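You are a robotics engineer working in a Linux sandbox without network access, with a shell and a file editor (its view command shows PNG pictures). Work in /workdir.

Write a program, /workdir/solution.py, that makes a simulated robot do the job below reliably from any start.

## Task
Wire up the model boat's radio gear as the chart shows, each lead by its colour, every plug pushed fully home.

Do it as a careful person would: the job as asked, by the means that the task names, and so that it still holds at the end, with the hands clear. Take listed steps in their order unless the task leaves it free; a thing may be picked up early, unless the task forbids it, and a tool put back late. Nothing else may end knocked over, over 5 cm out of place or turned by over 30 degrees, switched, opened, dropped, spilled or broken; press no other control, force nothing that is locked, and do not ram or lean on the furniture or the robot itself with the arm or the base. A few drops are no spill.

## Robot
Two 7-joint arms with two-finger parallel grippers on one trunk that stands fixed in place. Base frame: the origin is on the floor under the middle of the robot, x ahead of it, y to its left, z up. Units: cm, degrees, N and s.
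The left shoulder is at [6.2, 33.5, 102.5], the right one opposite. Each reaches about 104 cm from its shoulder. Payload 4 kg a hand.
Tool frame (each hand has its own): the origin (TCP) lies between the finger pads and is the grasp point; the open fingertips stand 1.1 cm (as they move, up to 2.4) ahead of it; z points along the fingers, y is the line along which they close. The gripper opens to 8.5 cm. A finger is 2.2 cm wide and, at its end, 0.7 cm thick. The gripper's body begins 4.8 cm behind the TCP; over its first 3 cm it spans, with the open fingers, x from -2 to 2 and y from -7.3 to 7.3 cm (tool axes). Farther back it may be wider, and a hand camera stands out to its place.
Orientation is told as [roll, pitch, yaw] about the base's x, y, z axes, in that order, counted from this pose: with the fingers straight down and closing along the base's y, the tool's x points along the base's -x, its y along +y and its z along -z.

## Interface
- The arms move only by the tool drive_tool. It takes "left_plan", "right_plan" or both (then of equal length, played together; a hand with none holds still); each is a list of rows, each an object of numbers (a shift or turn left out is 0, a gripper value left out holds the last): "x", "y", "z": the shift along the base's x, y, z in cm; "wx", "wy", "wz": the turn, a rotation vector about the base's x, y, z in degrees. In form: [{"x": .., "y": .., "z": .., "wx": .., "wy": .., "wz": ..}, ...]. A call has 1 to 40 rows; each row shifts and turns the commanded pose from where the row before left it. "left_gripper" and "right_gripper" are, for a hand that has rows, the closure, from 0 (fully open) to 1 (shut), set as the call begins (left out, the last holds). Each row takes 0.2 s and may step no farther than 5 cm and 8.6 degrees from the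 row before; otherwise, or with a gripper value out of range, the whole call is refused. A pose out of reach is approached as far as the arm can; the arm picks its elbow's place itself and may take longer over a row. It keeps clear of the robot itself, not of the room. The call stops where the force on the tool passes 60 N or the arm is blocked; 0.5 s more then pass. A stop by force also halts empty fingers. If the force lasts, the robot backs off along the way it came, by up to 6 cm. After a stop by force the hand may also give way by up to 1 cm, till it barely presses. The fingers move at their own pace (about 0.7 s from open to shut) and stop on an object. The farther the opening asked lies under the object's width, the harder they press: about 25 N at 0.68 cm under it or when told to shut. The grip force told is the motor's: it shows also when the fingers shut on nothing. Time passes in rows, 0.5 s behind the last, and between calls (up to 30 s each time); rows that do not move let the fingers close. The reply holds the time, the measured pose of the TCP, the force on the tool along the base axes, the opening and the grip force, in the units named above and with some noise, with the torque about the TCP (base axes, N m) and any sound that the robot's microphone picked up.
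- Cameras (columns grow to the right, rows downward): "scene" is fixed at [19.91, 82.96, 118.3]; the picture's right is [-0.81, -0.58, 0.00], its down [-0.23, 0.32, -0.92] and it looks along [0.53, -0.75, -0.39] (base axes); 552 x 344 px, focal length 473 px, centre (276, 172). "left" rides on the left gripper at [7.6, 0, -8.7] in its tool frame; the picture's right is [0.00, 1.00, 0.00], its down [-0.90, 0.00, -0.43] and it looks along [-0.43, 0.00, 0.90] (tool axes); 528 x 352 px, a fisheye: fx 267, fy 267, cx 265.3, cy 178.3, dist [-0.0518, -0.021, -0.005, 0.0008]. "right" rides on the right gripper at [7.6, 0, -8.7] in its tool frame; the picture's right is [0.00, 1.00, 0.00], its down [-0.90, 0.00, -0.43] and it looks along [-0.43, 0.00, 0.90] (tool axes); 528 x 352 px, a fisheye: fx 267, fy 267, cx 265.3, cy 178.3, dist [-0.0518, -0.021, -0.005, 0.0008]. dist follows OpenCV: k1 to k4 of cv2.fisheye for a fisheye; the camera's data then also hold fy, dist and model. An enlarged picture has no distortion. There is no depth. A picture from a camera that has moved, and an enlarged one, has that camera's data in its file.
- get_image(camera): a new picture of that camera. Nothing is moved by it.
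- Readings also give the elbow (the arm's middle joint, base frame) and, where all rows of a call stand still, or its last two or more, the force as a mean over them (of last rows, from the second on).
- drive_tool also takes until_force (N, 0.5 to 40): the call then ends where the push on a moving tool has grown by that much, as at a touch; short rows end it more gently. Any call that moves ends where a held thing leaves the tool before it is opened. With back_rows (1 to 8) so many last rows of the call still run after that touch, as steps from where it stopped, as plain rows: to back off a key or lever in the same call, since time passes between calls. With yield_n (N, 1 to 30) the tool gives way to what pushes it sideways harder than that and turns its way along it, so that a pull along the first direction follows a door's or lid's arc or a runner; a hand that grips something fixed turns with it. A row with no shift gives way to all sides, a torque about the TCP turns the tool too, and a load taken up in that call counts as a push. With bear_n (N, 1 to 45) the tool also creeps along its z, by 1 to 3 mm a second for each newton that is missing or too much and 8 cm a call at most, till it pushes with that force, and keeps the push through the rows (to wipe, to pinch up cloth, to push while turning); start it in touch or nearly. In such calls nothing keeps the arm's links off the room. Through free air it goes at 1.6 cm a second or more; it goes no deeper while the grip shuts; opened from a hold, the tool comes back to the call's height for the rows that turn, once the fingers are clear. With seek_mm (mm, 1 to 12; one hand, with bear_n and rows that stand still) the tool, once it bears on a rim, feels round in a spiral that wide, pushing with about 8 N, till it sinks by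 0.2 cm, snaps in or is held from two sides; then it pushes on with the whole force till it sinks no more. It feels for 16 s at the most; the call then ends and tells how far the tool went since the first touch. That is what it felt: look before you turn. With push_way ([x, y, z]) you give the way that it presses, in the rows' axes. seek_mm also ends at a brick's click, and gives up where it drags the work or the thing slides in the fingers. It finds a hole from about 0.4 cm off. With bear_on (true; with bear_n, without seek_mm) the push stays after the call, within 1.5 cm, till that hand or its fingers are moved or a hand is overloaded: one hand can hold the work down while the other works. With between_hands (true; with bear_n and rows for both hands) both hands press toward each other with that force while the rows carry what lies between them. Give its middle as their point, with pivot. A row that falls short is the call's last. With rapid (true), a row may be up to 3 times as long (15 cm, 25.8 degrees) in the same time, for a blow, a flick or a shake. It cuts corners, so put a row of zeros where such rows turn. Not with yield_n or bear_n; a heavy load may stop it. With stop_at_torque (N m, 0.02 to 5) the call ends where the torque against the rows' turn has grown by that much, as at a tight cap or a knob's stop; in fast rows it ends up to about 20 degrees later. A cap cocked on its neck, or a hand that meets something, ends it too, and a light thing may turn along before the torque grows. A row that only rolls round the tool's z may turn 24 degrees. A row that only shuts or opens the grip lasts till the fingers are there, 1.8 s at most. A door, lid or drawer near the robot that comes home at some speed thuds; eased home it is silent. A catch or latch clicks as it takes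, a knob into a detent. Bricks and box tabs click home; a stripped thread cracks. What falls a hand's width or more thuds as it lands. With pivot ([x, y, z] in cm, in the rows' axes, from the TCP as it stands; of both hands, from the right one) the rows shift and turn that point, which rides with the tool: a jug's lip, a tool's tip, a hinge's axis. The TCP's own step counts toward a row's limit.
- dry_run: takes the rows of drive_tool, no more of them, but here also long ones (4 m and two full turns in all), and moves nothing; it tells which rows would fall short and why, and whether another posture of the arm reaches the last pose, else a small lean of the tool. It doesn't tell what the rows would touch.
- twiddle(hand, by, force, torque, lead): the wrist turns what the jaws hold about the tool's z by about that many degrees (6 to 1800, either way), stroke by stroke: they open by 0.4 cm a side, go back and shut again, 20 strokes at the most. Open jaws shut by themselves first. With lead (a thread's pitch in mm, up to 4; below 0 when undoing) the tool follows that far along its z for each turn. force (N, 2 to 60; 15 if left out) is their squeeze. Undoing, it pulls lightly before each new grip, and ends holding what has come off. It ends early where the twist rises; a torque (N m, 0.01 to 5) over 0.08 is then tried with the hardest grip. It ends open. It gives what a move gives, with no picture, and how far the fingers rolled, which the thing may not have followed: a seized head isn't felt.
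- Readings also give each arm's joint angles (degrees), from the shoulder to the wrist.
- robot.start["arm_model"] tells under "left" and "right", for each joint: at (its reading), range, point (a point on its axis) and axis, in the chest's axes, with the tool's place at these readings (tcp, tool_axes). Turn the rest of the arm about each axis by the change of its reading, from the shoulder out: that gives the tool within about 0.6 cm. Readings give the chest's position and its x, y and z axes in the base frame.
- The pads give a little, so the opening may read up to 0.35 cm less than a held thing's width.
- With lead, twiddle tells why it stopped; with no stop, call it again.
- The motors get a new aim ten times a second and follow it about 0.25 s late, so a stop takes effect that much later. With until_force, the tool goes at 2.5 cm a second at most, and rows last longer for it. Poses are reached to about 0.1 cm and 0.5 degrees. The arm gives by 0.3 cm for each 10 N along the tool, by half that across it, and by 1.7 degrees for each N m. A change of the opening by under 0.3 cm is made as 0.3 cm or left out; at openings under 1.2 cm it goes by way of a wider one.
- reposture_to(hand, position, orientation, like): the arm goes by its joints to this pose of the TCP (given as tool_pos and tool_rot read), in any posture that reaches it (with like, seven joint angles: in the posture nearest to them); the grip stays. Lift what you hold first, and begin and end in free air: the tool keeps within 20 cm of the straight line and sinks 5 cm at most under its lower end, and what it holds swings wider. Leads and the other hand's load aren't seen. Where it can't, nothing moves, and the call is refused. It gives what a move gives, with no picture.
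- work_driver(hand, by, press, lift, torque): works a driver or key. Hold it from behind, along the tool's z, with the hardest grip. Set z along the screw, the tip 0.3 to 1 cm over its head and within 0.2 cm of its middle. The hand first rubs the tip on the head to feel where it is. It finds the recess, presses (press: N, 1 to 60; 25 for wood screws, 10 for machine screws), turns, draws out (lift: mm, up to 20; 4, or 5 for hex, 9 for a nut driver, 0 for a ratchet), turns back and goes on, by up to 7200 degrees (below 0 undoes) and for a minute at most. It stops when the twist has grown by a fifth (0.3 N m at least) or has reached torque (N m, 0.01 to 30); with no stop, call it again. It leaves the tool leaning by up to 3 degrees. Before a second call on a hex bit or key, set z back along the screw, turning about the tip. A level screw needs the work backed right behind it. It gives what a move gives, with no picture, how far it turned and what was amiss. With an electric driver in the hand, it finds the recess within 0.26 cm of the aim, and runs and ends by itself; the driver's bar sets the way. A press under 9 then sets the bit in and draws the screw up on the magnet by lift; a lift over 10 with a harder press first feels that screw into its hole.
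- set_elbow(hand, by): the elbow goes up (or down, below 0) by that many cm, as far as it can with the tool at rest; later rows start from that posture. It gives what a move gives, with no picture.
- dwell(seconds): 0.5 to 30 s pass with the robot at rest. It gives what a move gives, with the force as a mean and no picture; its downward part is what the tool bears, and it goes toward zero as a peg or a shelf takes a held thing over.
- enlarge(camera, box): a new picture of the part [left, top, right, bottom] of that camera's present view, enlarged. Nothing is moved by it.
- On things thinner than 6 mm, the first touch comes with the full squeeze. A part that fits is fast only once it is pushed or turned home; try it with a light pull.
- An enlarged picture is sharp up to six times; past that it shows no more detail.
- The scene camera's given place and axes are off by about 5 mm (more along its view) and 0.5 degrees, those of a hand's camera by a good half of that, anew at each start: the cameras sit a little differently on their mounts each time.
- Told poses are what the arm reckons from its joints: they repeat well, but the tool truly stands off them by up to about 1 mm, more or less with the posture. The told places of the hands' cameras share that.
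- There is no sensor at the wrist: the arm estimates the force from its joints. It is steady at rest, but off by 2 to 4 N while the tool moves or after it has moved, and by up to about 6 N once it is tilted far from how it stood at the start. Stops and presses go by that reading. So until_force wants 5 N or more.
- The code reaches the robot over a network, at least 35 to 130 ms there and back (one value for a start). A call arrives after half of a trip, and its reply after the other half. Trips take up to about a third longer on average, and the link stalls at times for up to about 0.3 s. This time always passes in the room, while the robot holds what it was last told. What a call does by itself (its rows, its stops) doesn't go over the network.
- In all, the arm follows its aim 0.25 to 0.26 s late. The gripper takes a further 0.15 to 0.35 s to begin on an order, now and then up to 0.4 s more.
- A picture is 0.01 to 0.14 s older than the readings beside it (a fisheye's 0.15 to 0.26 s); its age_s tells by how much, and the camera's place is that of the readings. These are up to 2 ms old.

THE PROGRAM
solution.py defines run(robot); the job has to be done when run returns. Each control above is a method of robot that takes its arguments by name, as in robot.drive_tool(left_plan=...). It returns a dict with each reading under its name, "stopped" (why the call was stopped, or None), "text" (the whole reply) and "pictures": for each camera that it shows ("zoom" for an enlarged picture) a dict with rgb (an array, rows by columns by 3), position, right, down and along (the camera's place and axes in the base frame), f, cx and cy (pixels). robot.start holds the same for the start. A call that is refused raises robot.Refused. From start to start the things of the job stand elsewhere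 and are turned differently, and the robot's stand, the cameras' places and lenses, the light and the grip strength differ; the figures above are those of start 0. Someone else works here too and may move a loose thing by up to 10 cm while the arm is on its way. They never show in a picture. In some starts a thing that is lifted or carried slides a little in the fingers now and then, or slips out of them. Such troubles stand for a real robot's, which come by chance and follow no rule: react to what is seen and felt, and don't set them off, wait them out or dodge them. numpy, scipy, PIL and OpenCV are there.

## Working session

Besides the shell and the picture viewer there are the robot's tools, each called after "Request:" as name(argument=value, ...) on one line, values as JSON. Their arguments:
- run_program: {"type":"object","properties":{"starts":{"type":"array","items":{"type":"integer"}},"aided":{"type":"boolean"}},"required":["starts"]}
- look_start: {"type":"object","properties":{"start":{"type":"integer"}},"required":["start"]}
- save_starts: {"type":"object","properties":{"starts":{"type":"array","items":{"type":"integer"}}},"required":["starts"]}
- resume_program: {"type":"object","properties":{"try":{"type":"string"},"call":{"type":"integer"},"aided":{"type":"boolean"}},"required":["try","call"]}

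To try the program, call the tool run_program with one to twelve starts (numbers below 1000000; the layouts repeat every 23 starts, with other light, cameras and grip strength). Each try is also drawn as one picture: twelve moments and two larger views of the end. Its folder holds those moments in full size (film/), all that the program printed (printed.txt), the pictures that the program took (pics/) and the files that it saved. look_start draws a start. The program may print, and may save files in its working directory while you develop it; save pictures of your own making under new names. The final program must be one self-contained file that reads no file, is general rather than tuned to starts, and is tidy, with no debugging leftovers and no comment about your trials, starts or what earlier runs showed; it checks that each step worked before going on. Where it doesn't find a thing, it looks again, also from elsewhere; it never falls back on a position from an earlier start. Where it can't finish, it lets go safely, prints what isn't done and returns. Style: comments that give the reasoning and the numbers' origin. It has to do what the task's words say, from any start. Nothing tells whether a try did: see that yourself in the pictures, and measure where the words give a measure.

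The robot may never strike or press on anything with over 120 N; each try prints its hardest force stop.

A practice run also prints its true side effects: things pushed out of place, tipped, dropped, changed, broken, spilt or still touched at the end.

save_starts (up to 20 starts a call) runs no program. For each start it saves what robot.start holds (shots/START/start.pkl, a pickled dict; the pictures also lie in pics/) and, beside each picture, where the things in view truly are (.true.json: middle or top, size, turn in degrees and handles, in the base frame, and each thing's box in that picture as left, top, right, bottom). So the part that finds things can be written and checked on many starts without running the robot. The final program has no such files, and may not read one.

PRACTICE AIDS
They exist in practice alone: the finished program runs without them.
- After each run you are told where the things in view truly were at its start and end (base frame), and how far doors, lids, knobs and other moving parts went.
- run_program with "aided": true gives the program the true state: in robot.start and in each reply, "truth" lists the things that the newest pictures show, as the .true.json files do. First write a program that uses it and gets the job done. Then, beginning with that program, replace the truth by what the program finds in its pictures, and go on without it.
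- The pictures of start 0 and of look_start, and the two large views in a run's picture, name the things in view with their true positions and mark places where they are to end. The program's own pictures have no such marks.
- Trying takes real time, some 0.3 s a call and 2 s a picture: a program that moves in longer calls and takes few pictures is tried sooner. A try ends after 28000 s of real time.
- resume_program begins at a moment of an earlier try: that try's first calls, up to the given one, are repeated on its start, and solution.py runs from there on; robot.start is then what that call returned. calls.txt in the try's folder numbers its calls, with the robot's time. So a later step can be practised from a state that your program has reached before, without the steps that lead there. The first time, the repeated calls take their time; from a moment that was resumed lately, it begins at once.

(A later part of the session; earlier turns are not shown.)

```bash
cd /workdir; cat src/f_job.py
```

```text
# ---------------------------------------------------------------- the job

class Job:
    def __init__(self, robot):
        self.arms = Arms(robot)
        self.board = self.planner = None
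        self.hand = None     # the hand that is out over the table; the other waits at its side
        self.filled = set()  # sockets with their plug in
        self.last_seen = {}  # colour: where its loose plugs were
        self.views = []      # of the latest look

    # ------------------------------------------------------------ looking

    def get_bearings(self):
        """Find the board, and calibrate both hand cameras on its sockets."""
        arms = self.arms
        arms.move({h: [(np.array([52.0, 26.0 * SIDE[h], 104.0]), arms.yaw[h], 0.0)] for h in HANDS}, gap=8.5)
        for hand in HANDS:
            arms.settle_posture(hand)
        board = find_board([View(arms.call("get_image", camera="scene")["pictures"]["scene"])] + [arms.picture(h) for h in HANDS])
        if board is None:
            raise Setback("the board is not in sight")
        # Turning the hand tells the camera's sideways errors from the board's place; leaning it, the others.
        shots, turn = [], {h: np.sign(arms.yaw[h]) for h in HANDS}
        for yaw, lean, y in ((150, 0, 24), (90, 0, 22), (30, 0, 20), (-70, -8, 20), (-70, 38, 16), (0, 30, 16), (40, 35, 20)):
            arms.move({h: [looking_at(board.to_base([0, y * SIDE[h], 4]), 24, yaw * turn[h], lean)] for h in HANDS})
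            shots += [(h, arms.picture(h, WIDE_BOX)) for h in HANDS]
        self.board, arms.mounts, counts = calibrate(shots, board)
        note("views", counts)  #DBG
        if min(counts.values()) < 3:
            raise Setback("the sockets do not show well enough")
        arms.move({h: [looking_at(self.board.to_base([17, 30 * SIDE[h], 0]), 36, 0, 26)] for h in HANDS})
        arms.gains = {h: table_gain(arms.picture(h, WIDE_BOX), self.board) for h in HANDS}
        self.planner = Planner(arms, self.board, self.filled)
        keep("cal", dict(board=self.board.pose, mounts=arms.mounts, gains=arms.gains))  #DBG

    def bring_out(self, hand):
        if hand != self.hand:
            self.park([h for h in HANDS if h != hand])
            self.hand = hand

    def park(self, hands):
        arms = self.arms
        arms.move({h: [raised(arms.pose(h), max(0.0, self.board.table + 24 - arms.tcp(h)[2])),
                       (np.array([50.0, 52.0 * SIDE[h], self.board.table + 30]), 0.0, 10.0)] for h in hands})

    def picture_from(self, spot, half, offset, height):
        """A picture of `spot` from this high over it, shifted by `offset` (outward, leftward)."""
        arms = self.arms
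        if self.hand is None or spot[1] * SIDE[self.hand] < -6:
            self.bring_out("left" if spot[1] > 0 else "right")
        yaw = 0.6 * arms.outward(self.hand, spot)
        eye = spot + offset[0] * heading(yaw) + offset[1] * heading(yaw + 90) + height * UP
        arms.go(self.hand, looking_at(eye, 0.0, yaw, 20.0), gap=8.5)
        arms.settle_posture(self.hand)
        return arms.picture_of(self.hand, spot, half)

    def look(self, spot, half):
        """The loose plugs within `half` of `spot`, from three views some 35 degrees apart."""
        board = self.board
        spot = np.r_[spot[:2], board.table + 1.0]
        height = 25.0 + 0.4 * half
        self.views = [self.picture_from(spot, half, offset, height) for offset in ((-10, 0), (2, 9), (2, -9))]
        plugs = []
        for colour, sockets in CHART.items():
            loose = sum(s not in self.filled for s in sockets)
            found = [p for p in (find_plugs(colour, self.views, board, spot, half) if loose else [])
                     if all(np.linalg.norm(p.at - board.socket(s) - BARREL_HALF * UP) > 1.5 for s in self.filled)]
            if found: note("  ", colour, *[f"{p.score:.2f}{(p.pose - [0, 0, board.table, 0, 0]).round(1)}" for p in found])  #DBG
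            found = [settle(p, board) for p in found if p.score > PLUG_SURE][:loose]
            if len(found) == loose > 0 or (found and colour not in self.last_seen):
                self.last_seen[colour] = np.mean([p.at for p in found], axis=0)
            plugs += found
        self.planner.loose = plugs
        keep("look", dict(hand=self.hand, spot=spot, half=half))  #DBG
        return plugs

    def cords(self, spot, half, heights, but=None):
        """Where cords run in the latest views, as a tree of places (x, y)."""
        return cKDTree(np.concatenate([cord_points(c, self.views, spot, half, heights) for c in CHART if c != but]))

    def study(self, colour, spot):
        """The loose plugs of a colour at `spot`, from views that have them near the middle."""
        for _ in range(2):
            plugs = [p for p in self.look(spot, 9.0) if p.colour == colour]
            central = [p for p in plugs if np.linalg.norm((p.at - spot)[:2]) < 6.0]
            if central or not plugs:
                return central
            spot = plugs[0].at
        return []

    def search(self, colour):
        """The loose plugs of a colour: looked for where they were, then all along the table."""
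        plugs = self.study(colour, self.last_seen[colour]) if colour in self.last_seen else []
        middle = np.mean([SOCKETS[s][0] for s in CHART[colour]])
        for x, y in ((14, 0), (14, 22), (14, -22), (2, 0), (2, 20), (2, -20), (14, 44), (14, -44), (14, 66), (14, -66)):
            if not plugs and abs(middle + y) < 58:
                rough = [p.at for p in self.look(self.board.to_base([x, np.clip(middle + y, -42, 42), 0]), 19.0) if p.colour == colour]
                plugs = rough and self.study(colour, np.mean(rough, axis=0) if np.ptp(rough, axis=0).max() < 9 else rough[0])
        if not plugs:
            raise Setback(f"no loose {colour} plug is to be seen")
        return plugs

    # ------------------------------------------------------------ one plug

    def connect(self, colour, tidiness):
        """Take one loose plug of this lead to one of its empty sockets.

        `tidiness` is the share of cord under the fingertips up to which a plug is taken as it lies.
        """
        arms, planner, board = self.arms, self.planner, self.board
        anchor = next((board.socket(s) + (BARREL_HALF + RELIEF_END) * UP for s in CHART[colour] if s in self.filled), None)
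        if colour not in self.last_seen:
            self.search(colour)
        # The nearer socket first: the other plug is then dragged least.
        socket = min((s for s in CHART[colour] if s not in self.filled), key=lambda s: np.linalg.norm(board.socket(s) - self.last_seen[colour]))
        top = board.socket(socket)
        self.views = [self.picture_from(top, 12.0, (0, 0), 27.0)]
        on_modules = self.cords(top, 12.0, [top[2] + 0.5])

        plugs = self.search(colour)
        options = []
        for plug in plugs:
            crossed = clutter(plug, self.cords(plug.at, 3.5, plug.at[2] + np.arange(-0.45, 2.1, 0.4)))
            for hand in HANDS:
                hold = planner.best_hold(hand, plug) if abs(top[1] - arms.shoulder[hand][1]) < 55 else None
                note("  option", hand, plug.pose, hold and (hold.tilt, hold.at), "clutter", round(crossed, 2))  #DBG
                if hold is not None and crossed <= tidiness:
                    cost = 80 * crossed + 0.15 * abs(top[1] - arms.shoulder[hand][1]) + 0.2 * abs(hold.tilt - TILTS[0])
                    options.append((cost + 0.5 * np.linalg.norm(plug.at - top) + 20 * abs(hold.at[1]), hand, plug, hold))
        if not options:
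            self.fetch(plugs[0], top if anchor is None else anchor)
            return
        _, hand, plug, hold = min(options, key=lambda option: option[0])
        note("CONNECT", colour, socket, hand)  #DBG
        self.bring_out(hand)
        others = [p.at for p in plugs if p is not plug]
        self.last_seen[colour] = others[0] if others else plug.at

        hold = self.pick_up(plug, hold)
        planner.loose.remove(plug)
        for attempt in range(4):
            if attempt or not hold.is_good():
                hold = self.regrip(colour, hold, planner.bench(hand, plug, hold, socket, anchor, on_modules))
            yaw = planner.socket_yaw(hand, socket, hold)
            swing = self.swing(hold, socket, anchor, yaw)
            self.carry(colour, hold, *swing)
            for _ in range(2):
                hold = self.check_hold(colour, hold)
                if not hold.is_good():
                    break
                if self.plug_in(colour, hold, socket, yaw):
                    return
                self.carry(colour, hold, swing[-1])
            self.carry(colour, hold, *swing[-2::-1])
        self.set_down(hold, plug)
        raise Setback(f"the {colour} plug does not go into {socket}")

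    def holding(self):
        return abs(self.arms.gap(self.hand) - 2 * BARREL_RADIUS) < 0.2

    def lower(self, pose, beyond=0.3):
        """Go down to `pose` or a little beyond, till something is touched; returns how far above it that was."""
        arms, hand = self.arms, self.hand
        if arms.move({hand: [raised(pose, 0.4), raised(pose, -beyond)]}, step=0.25, until_force=TOUCH):
            arms.call("drive_tool", **{hand + "_plan": [{"z": 0.05}]})
        return arms.tcp(hand)[2] - pose[0][2]

    def pick_up(self, plug, hold):
        """Grasp a plug that lies about and lift it; returns how it lies in the fingers."""
        arms, planner, hand = self.arms, self.planner, self.hand
        self.hover(planner.grasp(hand, plug, hold))
        # One view does not tell the height, so that is kept.
        seen = fit_plug(plug, [arms.picture(hand, CLOSE_BOX)], [0.4, 0.4, 0.0, 6.0, 0.0])
        note("  close", round(seen.score, 2), seen.pose - plug.pose)  #DBG
        if seen.score < PLUG_SEEN:
            raise Setback(f"the {plug.colour} plug is not where it was")
        arms.go(hand, drawn_back(planner.grasp(hand, seen, hold), 2.0), step=1.0)
        hold = self.close_on(seen, hold)
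        self.carry(plug.colour, hold, raised(arms.pose(hand), 3.0))
        return self.check_hold(plug.colour, hold)

    def hover(self, pose):
        ahead = drawn_back(pose, 3.5)
        self.arms.go(self.hand, raised(ahead, max(2.0, self.board.table + CARRY_HEIGHT + 4 - ahead[0][2])), ahead, gap=APPROACH_GAP)

    def close_on(self, plug, hold):
        """Feel for what the plug lies on, which tells how deep it will be in the fingers, and close."""
        arms, hand = self.arms, self.hand
        above = self.lower(self.planner.grasp(hand, plug, hold))
        note("  touch", round(above, 2))  #DBG
        if above > 0.45:
            raise Setback("something is in the fingers' way")
        arms.grip(hand, 0.0)
        if not self.holding():
            raise Setback("the fingers did not close on the barrel")
        # Up to 1.5 mm are the error of the table's height; more is something under a fingertip.
        return Hold.of(Plug(plug.colour, plug.pose + [0, 0, np.clip(above, -0.15, 0.15), 0, 0]), arms.pose(hand))

    def carry(self, colour, hold, *poses):
        self.arms.go(self.hand, *poses, step=2.0)
        if not self.holding():
            raise Setback(f"the {colour} plug slipped out")

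    def check_hold(self, colour, hold):
        pose = self.arms.pose(self.hand)
        seen, score = find_hold(colour, hold, pose, self.arms.picture(self.hand, HAND_BOX))
        note("  hold", round(score, 2), hold.at, round(hold.tilt, 1), "seen", seen.at - hold.at, round(seen.tilt - hold.tilt, 1), "free", round(seen.free_barrel(), 2))  #DBG
        keep("hold", dict(colour=colour, hand=self.hand, at=hold.at, tilt=hold.tilt, pose=pose))  #DBG
        return seen if score > 0.55 else hold

    def set_down(self, hold, laid):
        """Carry the held plug to where it is to lie, and lower it till it or a fingertip touches."""
        arms, hand = self.arms, self.hand
        start, pose = arms.pose(hand), self.planner.grasp(hand, laid, hold)
        height = self.board.table + CARRY_HEIGHT + 1.0
        # Going a little past the place leaves the dragged cord slack.
        past = (pose[0] + 1.5 * laid.pin, pose[1], pose[2])
        self.carry(laid.colour, hold, raised(start, max(0.5, height - 2 - start[0][2])), raised(past, height - past[0][2]),
                   raised(past, 4.5), raised(pose, 1.2))
        return self.lower(pose, 0.5)

    def regrip(self, colour, hold, laid):
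        """Lay the plug down, open just enough to cage it, lean to the wanted tilt and close again."""
        arms, planner, hand = self.arms, self.planner, self.hand
        note("  bench", self.board.to_board(laid.at), round(laid.yaw))  #DBG
        above = self.set_down(hold, laid)
        note("  laid", round(above, 2))  #DBG
        for _ in range(3):
            arms.grip(hand, CAGE_GAP)
            hold = planner.hold(laid, TILTS[0])
            arms.move({hand: [raised(planner.grasp(hand, laid, hold), 0.15)]}, step=0.5)
            hold = self.close_on(laid, hold)
            seen = self.check_hold(colour, hold)
            slid = (seen.at - hold.at) @ hold.pin
            if abs(slid) < 0.3:
                break
            laid = Plug(colour, laid.pose + [*(slid * laid.pin), 0, 0])
        return hold if abs(slid) < 0.3 else seen

    def swing(self, hold, socket, anchor, yaw):
        """Poses that bring the held plug upright, a little behind its socket and well above it."""
        arms, board = self.arms, self.board
        start = arms.pose(self.hand)
        y = SOCKETS[socket][0]
        if anchor is not None:  # turn it near the other end, where the cord has most slack
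            y += 0.3 * (board.to_board(anchor)[1] - y)
        turning = board.to_base([8.0, y, CARRY_HEIGHT])
        lifted = np.r_[(start[0] + 0.2 * (turning - start[0]))[:2], turning[2]]
        # The wrist goes through its stretched position here.  It does so without flipping
        # if the hand swings in the arm's own plane.
        outward = arms.outward(self.hand, turning)
        return [raised(start, 2.0), (lifted, start[1], start[2]), hold.pose(turning, outward, 15 + hold.tilt),
                hold.pose(turning - 2 * heading(outward), outward, 62 + hold.tilt),
                hold.pose(board.to_base([5.0, SOCKETS[socket][0], CARRY_HEIGHT - 0.3]), yaw, 90.0)]

    def plug_in(self, colour, hold, socket, yaw):
        """Put the upright plug into the socket, push it home and let go.  False: missed, and still held."""
        arms, hand, power = self.arms, self.hand, colour in POWER_LEADS
        top, pin = self.board.socket(socket), PIN_LENGTH[power]
        seated = hold.pose(top + BARREL_HALF * UP, yaw, 90.0)
        self.carry(colour, hold, raised(seated, self.board.table + CARRY_HEIGHT - 2.5 - top[2]), raised(seated, pin + 1.0))
        # Hole and plug are measured by the same camera, so its own error drops out.
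        hole = find_hole(arms.picture(hand, HAND_BOX), top, HOLE_RADIUS[power], 0.45)
        note("  hole", None if hole is None else hole - top)  #DBG
        if hole is not None:
            seated = hold.pose(hole + BARREL_HALF * UP, yaw, 90.0)
        arms.heard.clear()
        arms.go(hand, raised(seated, pin + 0.5), step=0.5)
        short = self.lower(raised(seated, pin), pin) + pin
        note("  first", round(pin - short, 2), arms.heard)  #DBG
        if short > pin - 0.3 and not arms.heard:
            arms.call("drive_tool", **{hand + "_plan": [{}] * 3}, bear_n=10, seek_mm=4, push_way=[0, 0, -1])
            at = hold.plug(colour, arms.pose(hand))
            sunk = short - (at.at[2] - BARREL_HALF - top[2])
            note("  seek", round(sunk, 2), at.at + (BARREL_HALF + pin) * at.pin - top, round(at.pitch, 1), arms.heard)  #DBG
            if sunk < 0.3 and not arms.heard:
                arms.picture(hand, HAND_BOX)  #DBG
                arms.go(hand, raised(arms.pose(hand), 2.0), step=0.7)
                return False
        self.push_home()
        at = hold.plug(colour, arms.pose(hand))
        note("  pushed", arms.heard, at.at + BARREL_HALF * at.pin - top, round(at.pitch, 1))  #DBG
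        arms.grip(hand, APPROACH_GAP)
        self.filled.add(socket)
        self.back_off(socket)
        return True

    def push_home(self):
        """Push straight down, harder each time, till the socket's catch is heard."""
        for force in PUSHES:
            if "snap" not in self.arms.heard:
                self.arms.call("drive_tool", **{self.hand + "_plan": [{"z": -0.12}] * 22}, until_force=force)

    def back_off(self, socket):
        """Draw the open fingers away from a plug, see that it is home, and press it home if it is not."""
        arms, hand, colour, top = self.arms, self.hand, LEAD_OF[socket], self.board.socket(socket)
        for attempt in range(3):
            at, yaw, lean = arms.pose(hand)
            arms.move({hand: [(at - 3.5 * heading(yaw) + 0.7 * UP, yaw, lean)]}, step=1.0)
            proud = find_seat(colour, top, arms.picture(hand, CLOSE_BOX))
            if "snap" in arms.heard or proud is None or proud < 0.15 or attempt == 2:
                break
            self.press_home(top + proud * UP, yaw)
        self.rise()
        if "snap" not in arms.heard and (proud is None or proud >= 0.15):
            self.filled.discard(socket)
            raise Setback(f"the plug in {socket} is not home")

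    def press_home(self, front, yaw):
        """Close round the strain relief and push on the barrel's shoulder, which needs no friction."""
        arms, hand = self.arms, self.hand
        pose = Hold([-PAD_HALF - 0.3, 0, FINGERTIP - 0.6], TILTS[0]).pose(front + 2 * BARREL_HALF * UP, yaw, 90.0)
        arms.go(hand, drawn_back(pose, 3.0), pose, gap=APPROACH_GAP, step=1.0)
        arms.grip(hand, 0.0)
        self.push_home()
        arms.grip(hand, APPROACH_GAP)

    def fetch(self, plug, centre):
        """Bring a plug that the fingers cannot get at into the open, by its cord."""
        arms, planner, board = self.arms, self.planner, self.board
        note("FETCH", plug.colour, plug.pose)  #DBG
        middle = 0.6 * plug.at + 0.4 * board.to_base([14.0, board.to_board(centre)[1], 0.0])
        again = [p for p in self.look(middle, 15.0) if p.colour == plug.colour and np.linalg.norm(p.at - plug.at) < 1.5]
        plug = again[0] if again else plug
        path = trace_cord(plug, self.views, board)
        keep("trace", dict(path=path, plug=plug.pose, colour=plug.colour, hand=self.hand))  #DBG
        others = self.cords(middle, 15.0, board.table + np.arange(0.2, 6.0, 0.5), plug.colour)
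        options = []
        for k in range(3, len(path) - 1):
            piece = Plug(plug.colour, [*path[k], bearing(path[k - 1] - path[k + 1]), 0.0])
            piece.at[2] = max(piece.at[2], board.floor(piece.at + 0.3 * UP) + 0.15)
            for hand in HANDS:
                hold = planner.best_hold(hand, piece, (0, -8, 8, -16, 16, -24, 24))
                if hold is not None and hold.at[2] < FINGERTIP - 0.08:
                    options.append((0.5 * k + 40 * clutter(piece, others, True) + 5 * hold.at[2] + 0.1 * abs(piece.at[1] - arms.shoulder[hand][1]),
                                    hand, piece, hold))
        if not options:
            raise Setback(f"the {plug.colour} plug cannot be reached")
        _, hand, piece, hold = min(options, key=lambda option: option[0])
        laid = planner.open_place(plug, centre, others)
        note("  pinch", hand, piece.pose, hold.tilt, hold.at, "to", laid.pose)  #DBG
        self.bring_out(hand)
        start = planner.grasp(hand, piece, hold)
        self.hover(start)
        arms.picture(hand, CLOSE_BOX)  #DBG
        arms.go(hand, drawn_back(start, 2.0), step=1.0)
        self.lower(start, 0.2)
        arms.grip(hand, 0.0)
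        if not 0.1 < arms.gap(hand) < 0.7:
            raise Setback("the fingers did not close on the cord")
        span = np.linalg.norm(plug.at - piece.at)
        end = planner.grasp(hand, Plug(plug.colour, [*(laid.at - span * laid.pin + 0.8 * UP), laid.yaw + 180, 0.0]), Hold(hold.at, 0))
        behind = board.to_board(plug.at)[0] > FIXTURES[len(MODULES)][1]
        height = max(start[0][2] + 2, board.table + (9.0 if behind else CARRY_HEIGHT + 3))
        self.last_seen[plug.colour] = laid.at
        arms.go(hand, raised(start, height - start[0][2]), raised(end, height - end[0][2]), end, step=1.2)
        arms.grip(hand, APPROACH_GAP)
        self.rise()

    def rise(self):
        """From anywhere low, up into free air with the fingers down."""
        arms, hand = self.arms, self.hand
        at, yaw, lean = arms.pose(hand)
        high = np.r_[at[:2], max(at[2], self.board.table + 22)]
        outward = arms.outward(hand, at)
        if lean < 40:
            arms.move({hand: [drawn_back((at, yaw, lean), 3.0), (high, yaw, lean)]})
        else:
            arms.move({hand: [(at + 3 * UP - heading(yaw), yaw, lean - 10), (at + 8 * UP + heading(outward), outward, 55.0),
                              (high + 6 * heading(outward), outward, 12.0)]}, step=2.0)
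        arms.settle_posture(hand)

    def recover(self):
        """After a setback: let go, and get clear."""
        if self.hand is not None and self.arms.tcp(self.hand)[2] < self.board.table + 21:
            self.arms.grip(self.hand, APPROACH_GAP)
            self.rise()


def settle(plug, board):
    """A plug that seems to lie flat within the measuring error does so exactly; none is inside what it lies on."""
    floor = board.floor(plug.at)
    if abs(plug.at[2] - floor - BARREL_RADIUS) < 0.22 and abs(plug.pitch) < 5:
        return Plug(plug.colour, [*plug.at[:2], floor + BARREL_RADIUS, plug.yaw, 0.0], plug.score)
    tilt = np.radians(abs(plug.pitch))
    lowest = floor + BARREL_RADIUS * np.cos(tilt) + BARREL_HALF * np.sin(tilt) - 0.1
    return Plug(plug.colour, [*plug.at[:2], max(plug.at[2], lowest), plug.yaw, plug.pitch], plug.score)
```

```bash
cd /workdir; cat src/d_arms.py src/e_plan.py src/t_run.py src/dbg.py; cat lg.sh
```

```text
# ---------------------------------------------------------------- moving

class Arms:
    """The robot's controls, with the latest readings.

    A pose is (TCP, yaw, lean), see tool_axes.  Yaw is not wrapped: it counts from the posture
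    in which the last joint is in the middle of its range, so a move never winds it past its end.
    """

    def __init__(self, robot):
        self.robot = robot
        self.reading = dict(robot.start)
        self.mounts = dict.fromkeys(HANDS, np.zeros(6))
        self.gains = dict.fromkeys(HANDS, np.ones(3, np.float32))
        self.heard = []
        self.shoulder, self.yaw = {}, {}
        chest, chest_axes = np.array(self.reading["chest position"]), np.array(self.reading["chest axes"])
        for hand in HANDS:
            model = robot.start["arm_model"][hand]
            self.shoulder[hand] = chest + np.array(model["point"][1]) @ chest_axes
            # With the fingers down the last joint's axis is upright, and it adds to the yaw.
            self.yaw[hand] = model["at"][6] * np.sign(model["axis"][6][2])
            self.yaw[hand] = self.pose(hand)[1]
        self.first = {h: (View(robot.start["pictures"][h]), self.tcp(h), self.axes(h)) for h in HANDS}

    def call(self, control, **arguments):
        try:
            reply = getattr(self.robot, control)(**arguments)
        except self.robot.Refused as refusal:
            raise Setback(f"{control} was refused: {refusal}")
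        self.reading.update(reply)
        self.heard += [line[6:].strip() for line in reply["text"].splitlines() if line.startswith("heard:")]
        for hand in HANDS:
            self.yaw[hand] = self.pose(hand)[1]
        trace(control, arguments, reply)  #DBG
        return reply

    def tcp(self, hand):
        return np.array(self.reading[hand + "_tool_pos"], float)

    def axes(self, hand):
        turn = Rotation.from_euler("xyz", self.reading[hand + "_tool_rot"], degrees=True)
        return turn.as_matrix() @ np.diag([-1.0, 1.0, -1.0])

    def gap(self, hand):
        return self.reading[hand + "_finger_gap"]

    def pose(self, hand):
        axes = self.axes(hand)
        yaw = self.yaw[hand] + wrap(bearing(axes[:, 1]) + 90 - self.yaw[hand])
        return self.tcp(hand), yaw, np.degrees(np.arctan2(axes[:, 2] @ heading(yaw), -axes[2, 2]))

    def outward(self, hand, point):
        """The bearing of a point from the shoulder."""
        return bearing(point - self.shoulder[hand])

    def stretch(self, hand, pose):
        """How far the wrist is from the shoulder in this pose."""
        return np.linalg.norm(pose[0] - WRIST_TO_TCP * tool_axes(*pose[1:])[:, 2] - self.shoulder[hand])

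    def within_reach(self, hand, tips, axes):
        """These tool axes, tipped about the fingertips toward the shoulder if the arm is too short."""
        way, length = tips - self.shoulder[hand], WRIST_TO_TCP + FINGERTIP
        far = np.linalg.norm(way)
        widest = np.arccos(np.clip((far ** 2 + length ** 2 - ARM_LENGTH ** 2) / (2 * far * length), -1, 1))
        excess = np.arccos(axes[:, 2] @ way / far) - widest
        return axes if excess <= 0 else Rotation.from_rotvec(excess * unit(np.cross(axes[:, 2], way))).as_matrix() @ axes

    def rows(self, hand, poses, step):
        """Rows through these poses, on which the fingertips go along straight lines."""
        rows = []
        last, at, axes = self.pose(hand), self.tcp(hand), self.axes(hand)
        for pose in poses:
            ends = [np.r_[p[0] + FINGERTIP * tool_axes(*p[1:])[:, 2], p[1:]] for p in (last, pose)]
            span = ends[1] - ends[0]
            count = int(max(1, np.ceil(np.linalg.norm(span[:3]) / step), np.ceil(np.linalg.norm(span[3:]) / 7.0)))
            for k in range(1, count + 1):
                now = ends[0] + span * k / count
                next_axes = self.within_reach(hand, now[:3], tool_axes(*now[3:]))
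                next_at = now[:3] - FINGERTIP * next_axes[:, 2]
                row = np.r_[next_at - at, Rotation.from_matrix(next_axes @ axes.T).as_rotvec(degrees=True)]
                parts = int(np.linalg.norm(row[3:]) / 8.5) + 1  # a row may turn by 8.6 degrees at most
                rows += [row / parts] * parts
                at, axes = next_at, next_axes
            last = pose
        return [dict(zip(("x", "y", "z", "wx", "wy", "wz"), map(float, row))) for row in rows]

    def move(self, paths, gap=None, step=3.0, **options):
        """Drive the hands along their paths ({hand: poses}); returns why it stopped, or None.

        Two still rows at the end let the hand come to rest, since a picture is up to 0.26 s old.
        """
        plans = {hand: self.rows(hand, poses, step) for hand, poses in paths.items()}
        length = max(map(len, plans.values())) + 2
        for first in range(0, length, 40):
            arguments = {hand + "_plan": (rows + [{}] * length)[first:min(first + 40, length)]
                         for hand, rows in plans.items()}
            if gap is not None:
                arguments.update({hand + "_gripper": closure(gap) for hand in plans})
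            stopped = self.call("drive_tool", **arguments, **options)["stopped"]
            if stopped:
                return stopped
        return None

    def go(self, hand, *poses, **options):
        """Move one hand through free air, and see that it arrived."""
        stopped = self.move({hand: poses}, **options)
        if stopped or np.linalg.norm(self.tcp(hand) - poses[-1][0]) > 1.0:
            raise Setback(f"the {hand} hand did not get there ({stopped or 'out of reach'})")

    def grip(self, hand, gap):
        self.call("drive_tool", **{hand + "_plan": [{}], hand + "_gripper": closure(gap)})

    def settle_posture(self, hand):
        """With the fingers down in free air: get the elbow up and neither shoulder nor wrist flipped.

        From any other posture the swing to the sockets runs a joint into its end.
        """
        joints = self.reading[hand + "_joint angles"]
        if joints[1] < 0 or abs(joints[2]) > 110 or abs(joints[4]) > 100 or joints[5] < 0:
            self.call("reposture_to", hand=hand, position=self.reading[hand + "_tool_pos"],
                      orientation=self.reading[hand + "_tool_rot"],
                      like=[0, 30, 0, 80, 0, 70, float(np.clip(-SIDE[hand] * self.yaw[hand], -150, 150))])

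    def picture(self, hand, box=None):
        reply = self.call("get_image", camera=hand) if box is None else self.call("enlarge", camera=hand, box=box)
        view = View(reply["pictures"][hand if box is None else "zoom"], self.mounts[hand])
        view.gain = self.gains[hand]
        return view

    def picture_of(self, hand, spot, half):
        """An enlarged picture that shows about `half` to each side of `spot`."""
        view, at, axes = self.first[hand]
        spot = at + axes @ ((spot - self.tcp(hand)) @ self.axes(hand))  # as if the hand were still there
        size = min(view.focal[0] * np.arctan(half / np.linalg.norm(spot - view.at)), 170)
        middle = np.clip(view.project(spot), size + 1, np.array(view.rgb.shape[1::-1]) - size - 1)
        return self.picture(hand, [int(v) for v in (*(middle - size), *(middle + size))])


def looking_at(target, distance, yaw, lean):
    """The pose from which a hand's camera has `target` in the middle of what the fingers leave free."""
    return target - tool_axes(yaw, lean) @ (CAMERA_AT + distance * CAMERA_ALONG), yaw, lean


def raised(pose, by):
    return pose[0] + by * UP, pose[1], pose[2]


def drawn_back(pose, by):
    return pose[0] - by * tool_axes(*pose[1:])[:, 2], pose[1], pose[2]


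# ---------------------------------------------------------------- planning

def hand_points(gap):
    """Points all over the hand, in the tool frame, with the jaws open this far."""
    points = []
    for z in np.arange(FINGERTIP, -8.0, -0.7):
        width = np.interp(z, [-6.7, -2.0, 0.0, 1.4, FINGERTIP], [7.2, gap / 2 + 3.6, gap / 2 + 1.4, gap / 2 + 1.1, gap / 2 + 0.7])
        half = PAD_HALF if z > -1.4 else 2.0
        points += [(x, sign * y, z) for x in (-half, 0, half) for sign in (-1, 1)
                   for y in np.linspace(gap / 2, width, int(width - gap / 2) + 2)]
    points += [(*(4.0 * heading(a)[:2]), z) for a in np.arange(0.0, 360, 24) for z in np.arange(-8.0, -32, -2)]
    for x, z in (((6, 9.4), (-8.2, -11.6)), ((3.5, 7.3), (-14, -17)), ((-6, -3), (-8.3, -12))):  # camera and housings
        points += [(a, b, c) for a in np.linspace(*x, 3) for b in (-2.2, -1.1, 0, 1.1, 2.2) for c in np.linspace(*z, 3)]
    return np.array(points)


OPEN_HAND = hand_points(APPROACH_GAP)


class Hold:
    """A plug in the tool frame: the middle of its barrel, and its tilt.

    At tilt 0 the plug lies square to the fingers; above 0 they lean toward the pin.
    """

    def __init__(self, at, tilt):
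        self.at, self.tilt = np.array(at, float), tilt
        self.pin = np.array([-np.cos(np.radians(tilt)), 0.0, np.sin(np.radians(tilt))])

    def pose(self, at, yaw, pitch):
        """The hand's pose that has the plug's middle at `at`."""
        return at - tool_axes(yaw, pitch - self.tilt) @ self.at, yaw, pitch - self.tilt

    def plug(self, colour, pose):
        return Plug(colour, [*(pose[0] + tool_axes(*pose[1:]) @ self.at), pose[1], pose[2] + self.tilt])

    @staticmethod
    def of(plug, pose):
        """The hold that closing the jaws in this pose gives: they centre and align the plug."""
        return Hold((plug.at - pose[0]) @ tool_axes(*pose[1:]) * [1, 0, 1], plug.pitch - pose[2])

    def free_barrel(self):
        """How much of the barrel stands out below the fingers when the pin points down."""
        return BARREL_HALF - (np.array([-PAD_HALF, 0, FINGERTIP]) - self.at) @ self.pin

    def is_good(self):
        """Fit for plugging in: tilted well, enough barrel in the pads, and the pads clear of the module."""
        return GOOD_TILT[0] <= self.tilt <= GOOD_TILT[1] and 0.2 < self.free_barrel() < 1.1 and self.at[2] < FINGERTIP


class Planner:
    """Chooses grasps, places to set a plug down, and the way to hold it over a socket."""

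    def __init__(self, arms, board, filled):
        self.arms, self.board, self.filled = arms, board, filled
        self.loose = []  # the plugs last seen lying about

    def boxes(self, but=None):
        """All plugs except `but`, as boxes like the fixtures."""
        boxes = [(-0.65, 0.65, y - 0.65, y + 0.65, top + BARREL_HALF + RELIEF_END) for y, top in map(SOCKETS.get, self.filled)]
        return boxes + [(x - 0.55, x + 0.55, y - 0.55, y + 0.55, z + BARREL_RADIUS) for plug in self.loose if plug is not but
                        for t in (-0.8, 0, 0.8) for x, y, z in [self.board.to_board(plug.at + t * plug.pin)]]

    def room(self, pose, but=None):
        """The least distance of the open hand from anything but the table, on its last 5 cm to this pose."""
        axes = tool_axes(*pose[1:])
        points = np.concatenate([pose[0] + 0.35 * UP + OPEN_HAND @ axes.T - by * axes[:, 2] for by in (0.0, 2.3, 5.0)])
        return self.board.clearance(points[points[:, 2] < self.board.table + 26], self.boxes(but)).min()

    def hold(self, plug, tilt, aside=0.0):
        """The deepest hold at this tilt that what the plug lies on allows."""
        lean = np.radians(plug.pitch - tilt)
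        height = plug.at[2] + GRIP_BEHIND * np.sin(np.radians(plug.pitch)) - self.board.floor(plug.at) - 0.04
        beyond = np.clip((height - PAD_HALF * abs(np.sin(lean))) / max(np.cos(lean), 0.3), 0.0, DEEPEST)
        return Hold(np.array([0.0, aside, FINGERTIP - beyond]) + GRIP_BEHIND * Hold(np.zeros(3), tilt).pin, tilt)

    def grasp(self, hand, plug, hold):
        """The hand's pose for this hold, with the yaw inside the last joint's range."""
        outward = self.arms.outward(hand, plug.at)
        return hold.pose(plug.at, outward + np.clip(wrap(plug.yaw - outward), -YAW_RANGE, YAW_RANGE), plug.pitch)

    def best_hold(self, hand, plug, tilts=TILTS):
        """The first of these tilts that the hand can take, if need be with one finger close by; or None."""
        for tilt in tilts:
            for aside in (0.0, -0.35, 0.35):
                hold = self.hold(plug, tilt, aside)
                pose = self.grasp(hand, plug, hold)
                if abs(pose[2]) < 50 and self.arms.stretch(hand, pose) < ARM_LENGTH - 0.2 and self.room(pose, plug) > 0.15:
                    return hold
        return None

    def bench(self, hand, plug, hold, socket, anchor, cords):
        """The plug as it should lie for a new grip: on a module's top, where the arm reaches at any tilt."""
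        places = []
        for middle, half, top, hue in MODULES:
            alike = hue is not None and plug.colour in HUES and abs(wrap(hue - HUES[plug.colour][0])) < 12
            for x, y, turn in lattice([-0.4, 0.4, 1.2], np.arange(middle - half + 1.7, middle + half - 1.6, 1.0), [-25, 0, 25]):
                at = self.board.to_base([x, y, top + BARREL_RADIUS])
                if abs(y - SOCKETS[socket][0]) < 10 and (anchor is None or np.linalg.norm(at - anchor) < SLACK_REACH):
                    # The tail points the way the cord trails, so that it does not twist the loosened plug.
                    trailing = np.clip(wrap(bearing(self.board.to_base([14, self.board.to_board(plug.at)[1], 0]) - at)), -35, 35)
                    laid = Plug(plug.colour, [*at, trailing + turn, 0.0])
                    places.append((0.3 * abs(y - SOCKETS[socket][0]) + 0.08 * abs(turn) + abs(x - 0.4) + 3 * alike
                                   + 40 * clutter(laid, cords, True), laid))
        best = np.inf, None
        for cost, laid in sorted(places, key=lambda place: place[0]):
            if cost > best[0]:
                break
            poses = [self.grasp(hand, laid, h) for h in (hold, self.hold(laid, TILTS[0]))]
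            room = min(self.room(raised(pose, 0.5), plug) for pose in poses)
            cost += 10 * max(0.0, 0.8 - room)
            if cost < best[0] and room > 0.15 and max(self.arms.stretch(hand, pose) for pose in poses) < ARM_LENGTH - 0.5:
                best = cost, laid
        if best[1] is None:
            raise Setback("there is no room to change the grip")
        return best[1]

    def open_place(self, plug, centre, cords):
        """The plug as it should lie in the open: a slack cord's length behind `centre`, its tail toward that."""
        def cost(laid):
            others = [np.linalg.norm(p.at - laid.at) for p in self.loose if p is not plug]
            return (0.3 * np.linalg.norm(laid.at - plug.at) + 5 * max(0.0, 4.5 - min(others + [9.0])) + 25 * clutter(laid, cords, True)
                    + 2 * max(0.0, min(np.linalg.norm(laid.at - s) for s in self.arms.shoulder.values()) - 82))

        return min((Plug(plug.colour, [*(centre + SLACK_REACH * heading(angle))[:2], self.board.table + BARREL_RADIUS, angle + 180, 0.0])
                    for angle in np.arange(-40.0, 41.0, 5.0)), key=cost)

    def socket_yaw(self, hand, socket, hold):
        """From which side to hold the plug over a socket: clear of its neighbours, the elbow not folded up."""
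        top = self.board.socket(socket)

        def cost(yaw):
            seated = hold.pose(top + BARREL_HALF * UP, yaw, 90.0)
            folded = max(0.0, ARM_FOLDED + 2.5 - self.arms.stretch(hand, raised(seated, 7.0)))
            x, y, z = self.board.to_board(seated[0] + OPEN_HAND @ tool_axes(*seated[1:]).T).T
            beside = min([9.0] + [np.hypot(x, y - SOCKETS[s][0]).min() - BARREL_RADIUS for s in self.filled if s != socket])
            return 10 * folded + 60 * max(0.0, 0.7 - beside) + 0.2 * abs(yaw - 0.6 * self.arms.outward(hand, top))

        return min(self.board.yaw + np.arange(-28.0, 29.0, 4.0), key=cost)


def clutter(plug, cords, with_middle=False):
    """Share of the patches where the fingertips come down (and where the plug is to lie) that a cord crosses."""
    offsets = lattice([-0.6, 0.35, 1.3], [-1.9, -1.3, 1.3, 1.9])
    if with_middle:
        offsets = np.r_[offsets, lattice(np.linspace(-2.4, 2.0, 6), [0.0])]
    spots = plug.at + offsets[:, :1] * heading(plug.yaw) + offsets[:, 1:] * heading(plug.yaw + 90)
    return np.mean(cords.query(spots[:, :2])[0] < 0.33)
def run(robot):
    job = Job(robot)
    job.get_bearings()
    for colour in ("orange", "red", "green", "yellow", "blue", "white"):
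        for attempt in range(5):
            if all(s in job.filled for s in CHART[colour]):
                break
            try:
                job.connect(colour, 0.2 if attempt < 3 else 1)
            except Setback as e:
                note("SETBACK", e)
                job.recover()
    job.park(HANDS)
    print(len(job.filled), round(job.arms.reading["clock"]), round(_time.time() - _T0))

# ======================================================================= development only
import pickle as _pickle, time as _time
_LOG = open("log.txt", "w")
_N = [0]
_T0 = _time.time()
np.set_printoptions(precision=2, suppress=True, linewidth=220)
def note(*a):
    print(f"[{_N[0]}]", *a, file=_LOG, flush=True)
def keep(name, obj):
    _pickle.dump(obj, open(f"k{_N[0]:03d}_{name}.pkl", "wb"))
def trace(control, arguments, reply):
    _N[0] += 1
    if control in ("get_image", "enlarge"):
        return
    for h in HANDS:
        if h + "_plan" in arguments or arguments.get("hand") == h:
            extra = [l for l in reply["text"].splitlines() if l.startswith(("heard", "the "))]
            print(f"  <{_N[0]}> {reply['clock']} {control[:5]} {h[0]} n={len(arguments.get(h + '_plan', []))}", reply[h + "_tool_pos"], reply[h + "_tool_rot"], "F", reply[h + "_force"], "g", reply[h + "_finger_gap"], reply[h + "_finger_force"],
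                  "J", [int(j) for j in reply[h + "_joint angles"]], "el", int(reply[h + "_elbow"][2]), (reply["stopped"] or "")[:90], extra or "", file=_LOG, flush=True)
#!/bin/bash
# lg.sh run : short log
grep -v '^  <' runs/$1/log.txt | grep -v "^\[[0-9]*\]    \(red\|orange\|blue\|yellow\|green\|white\) " | grep -v "  option" | cut -c1-${2:-160}
```

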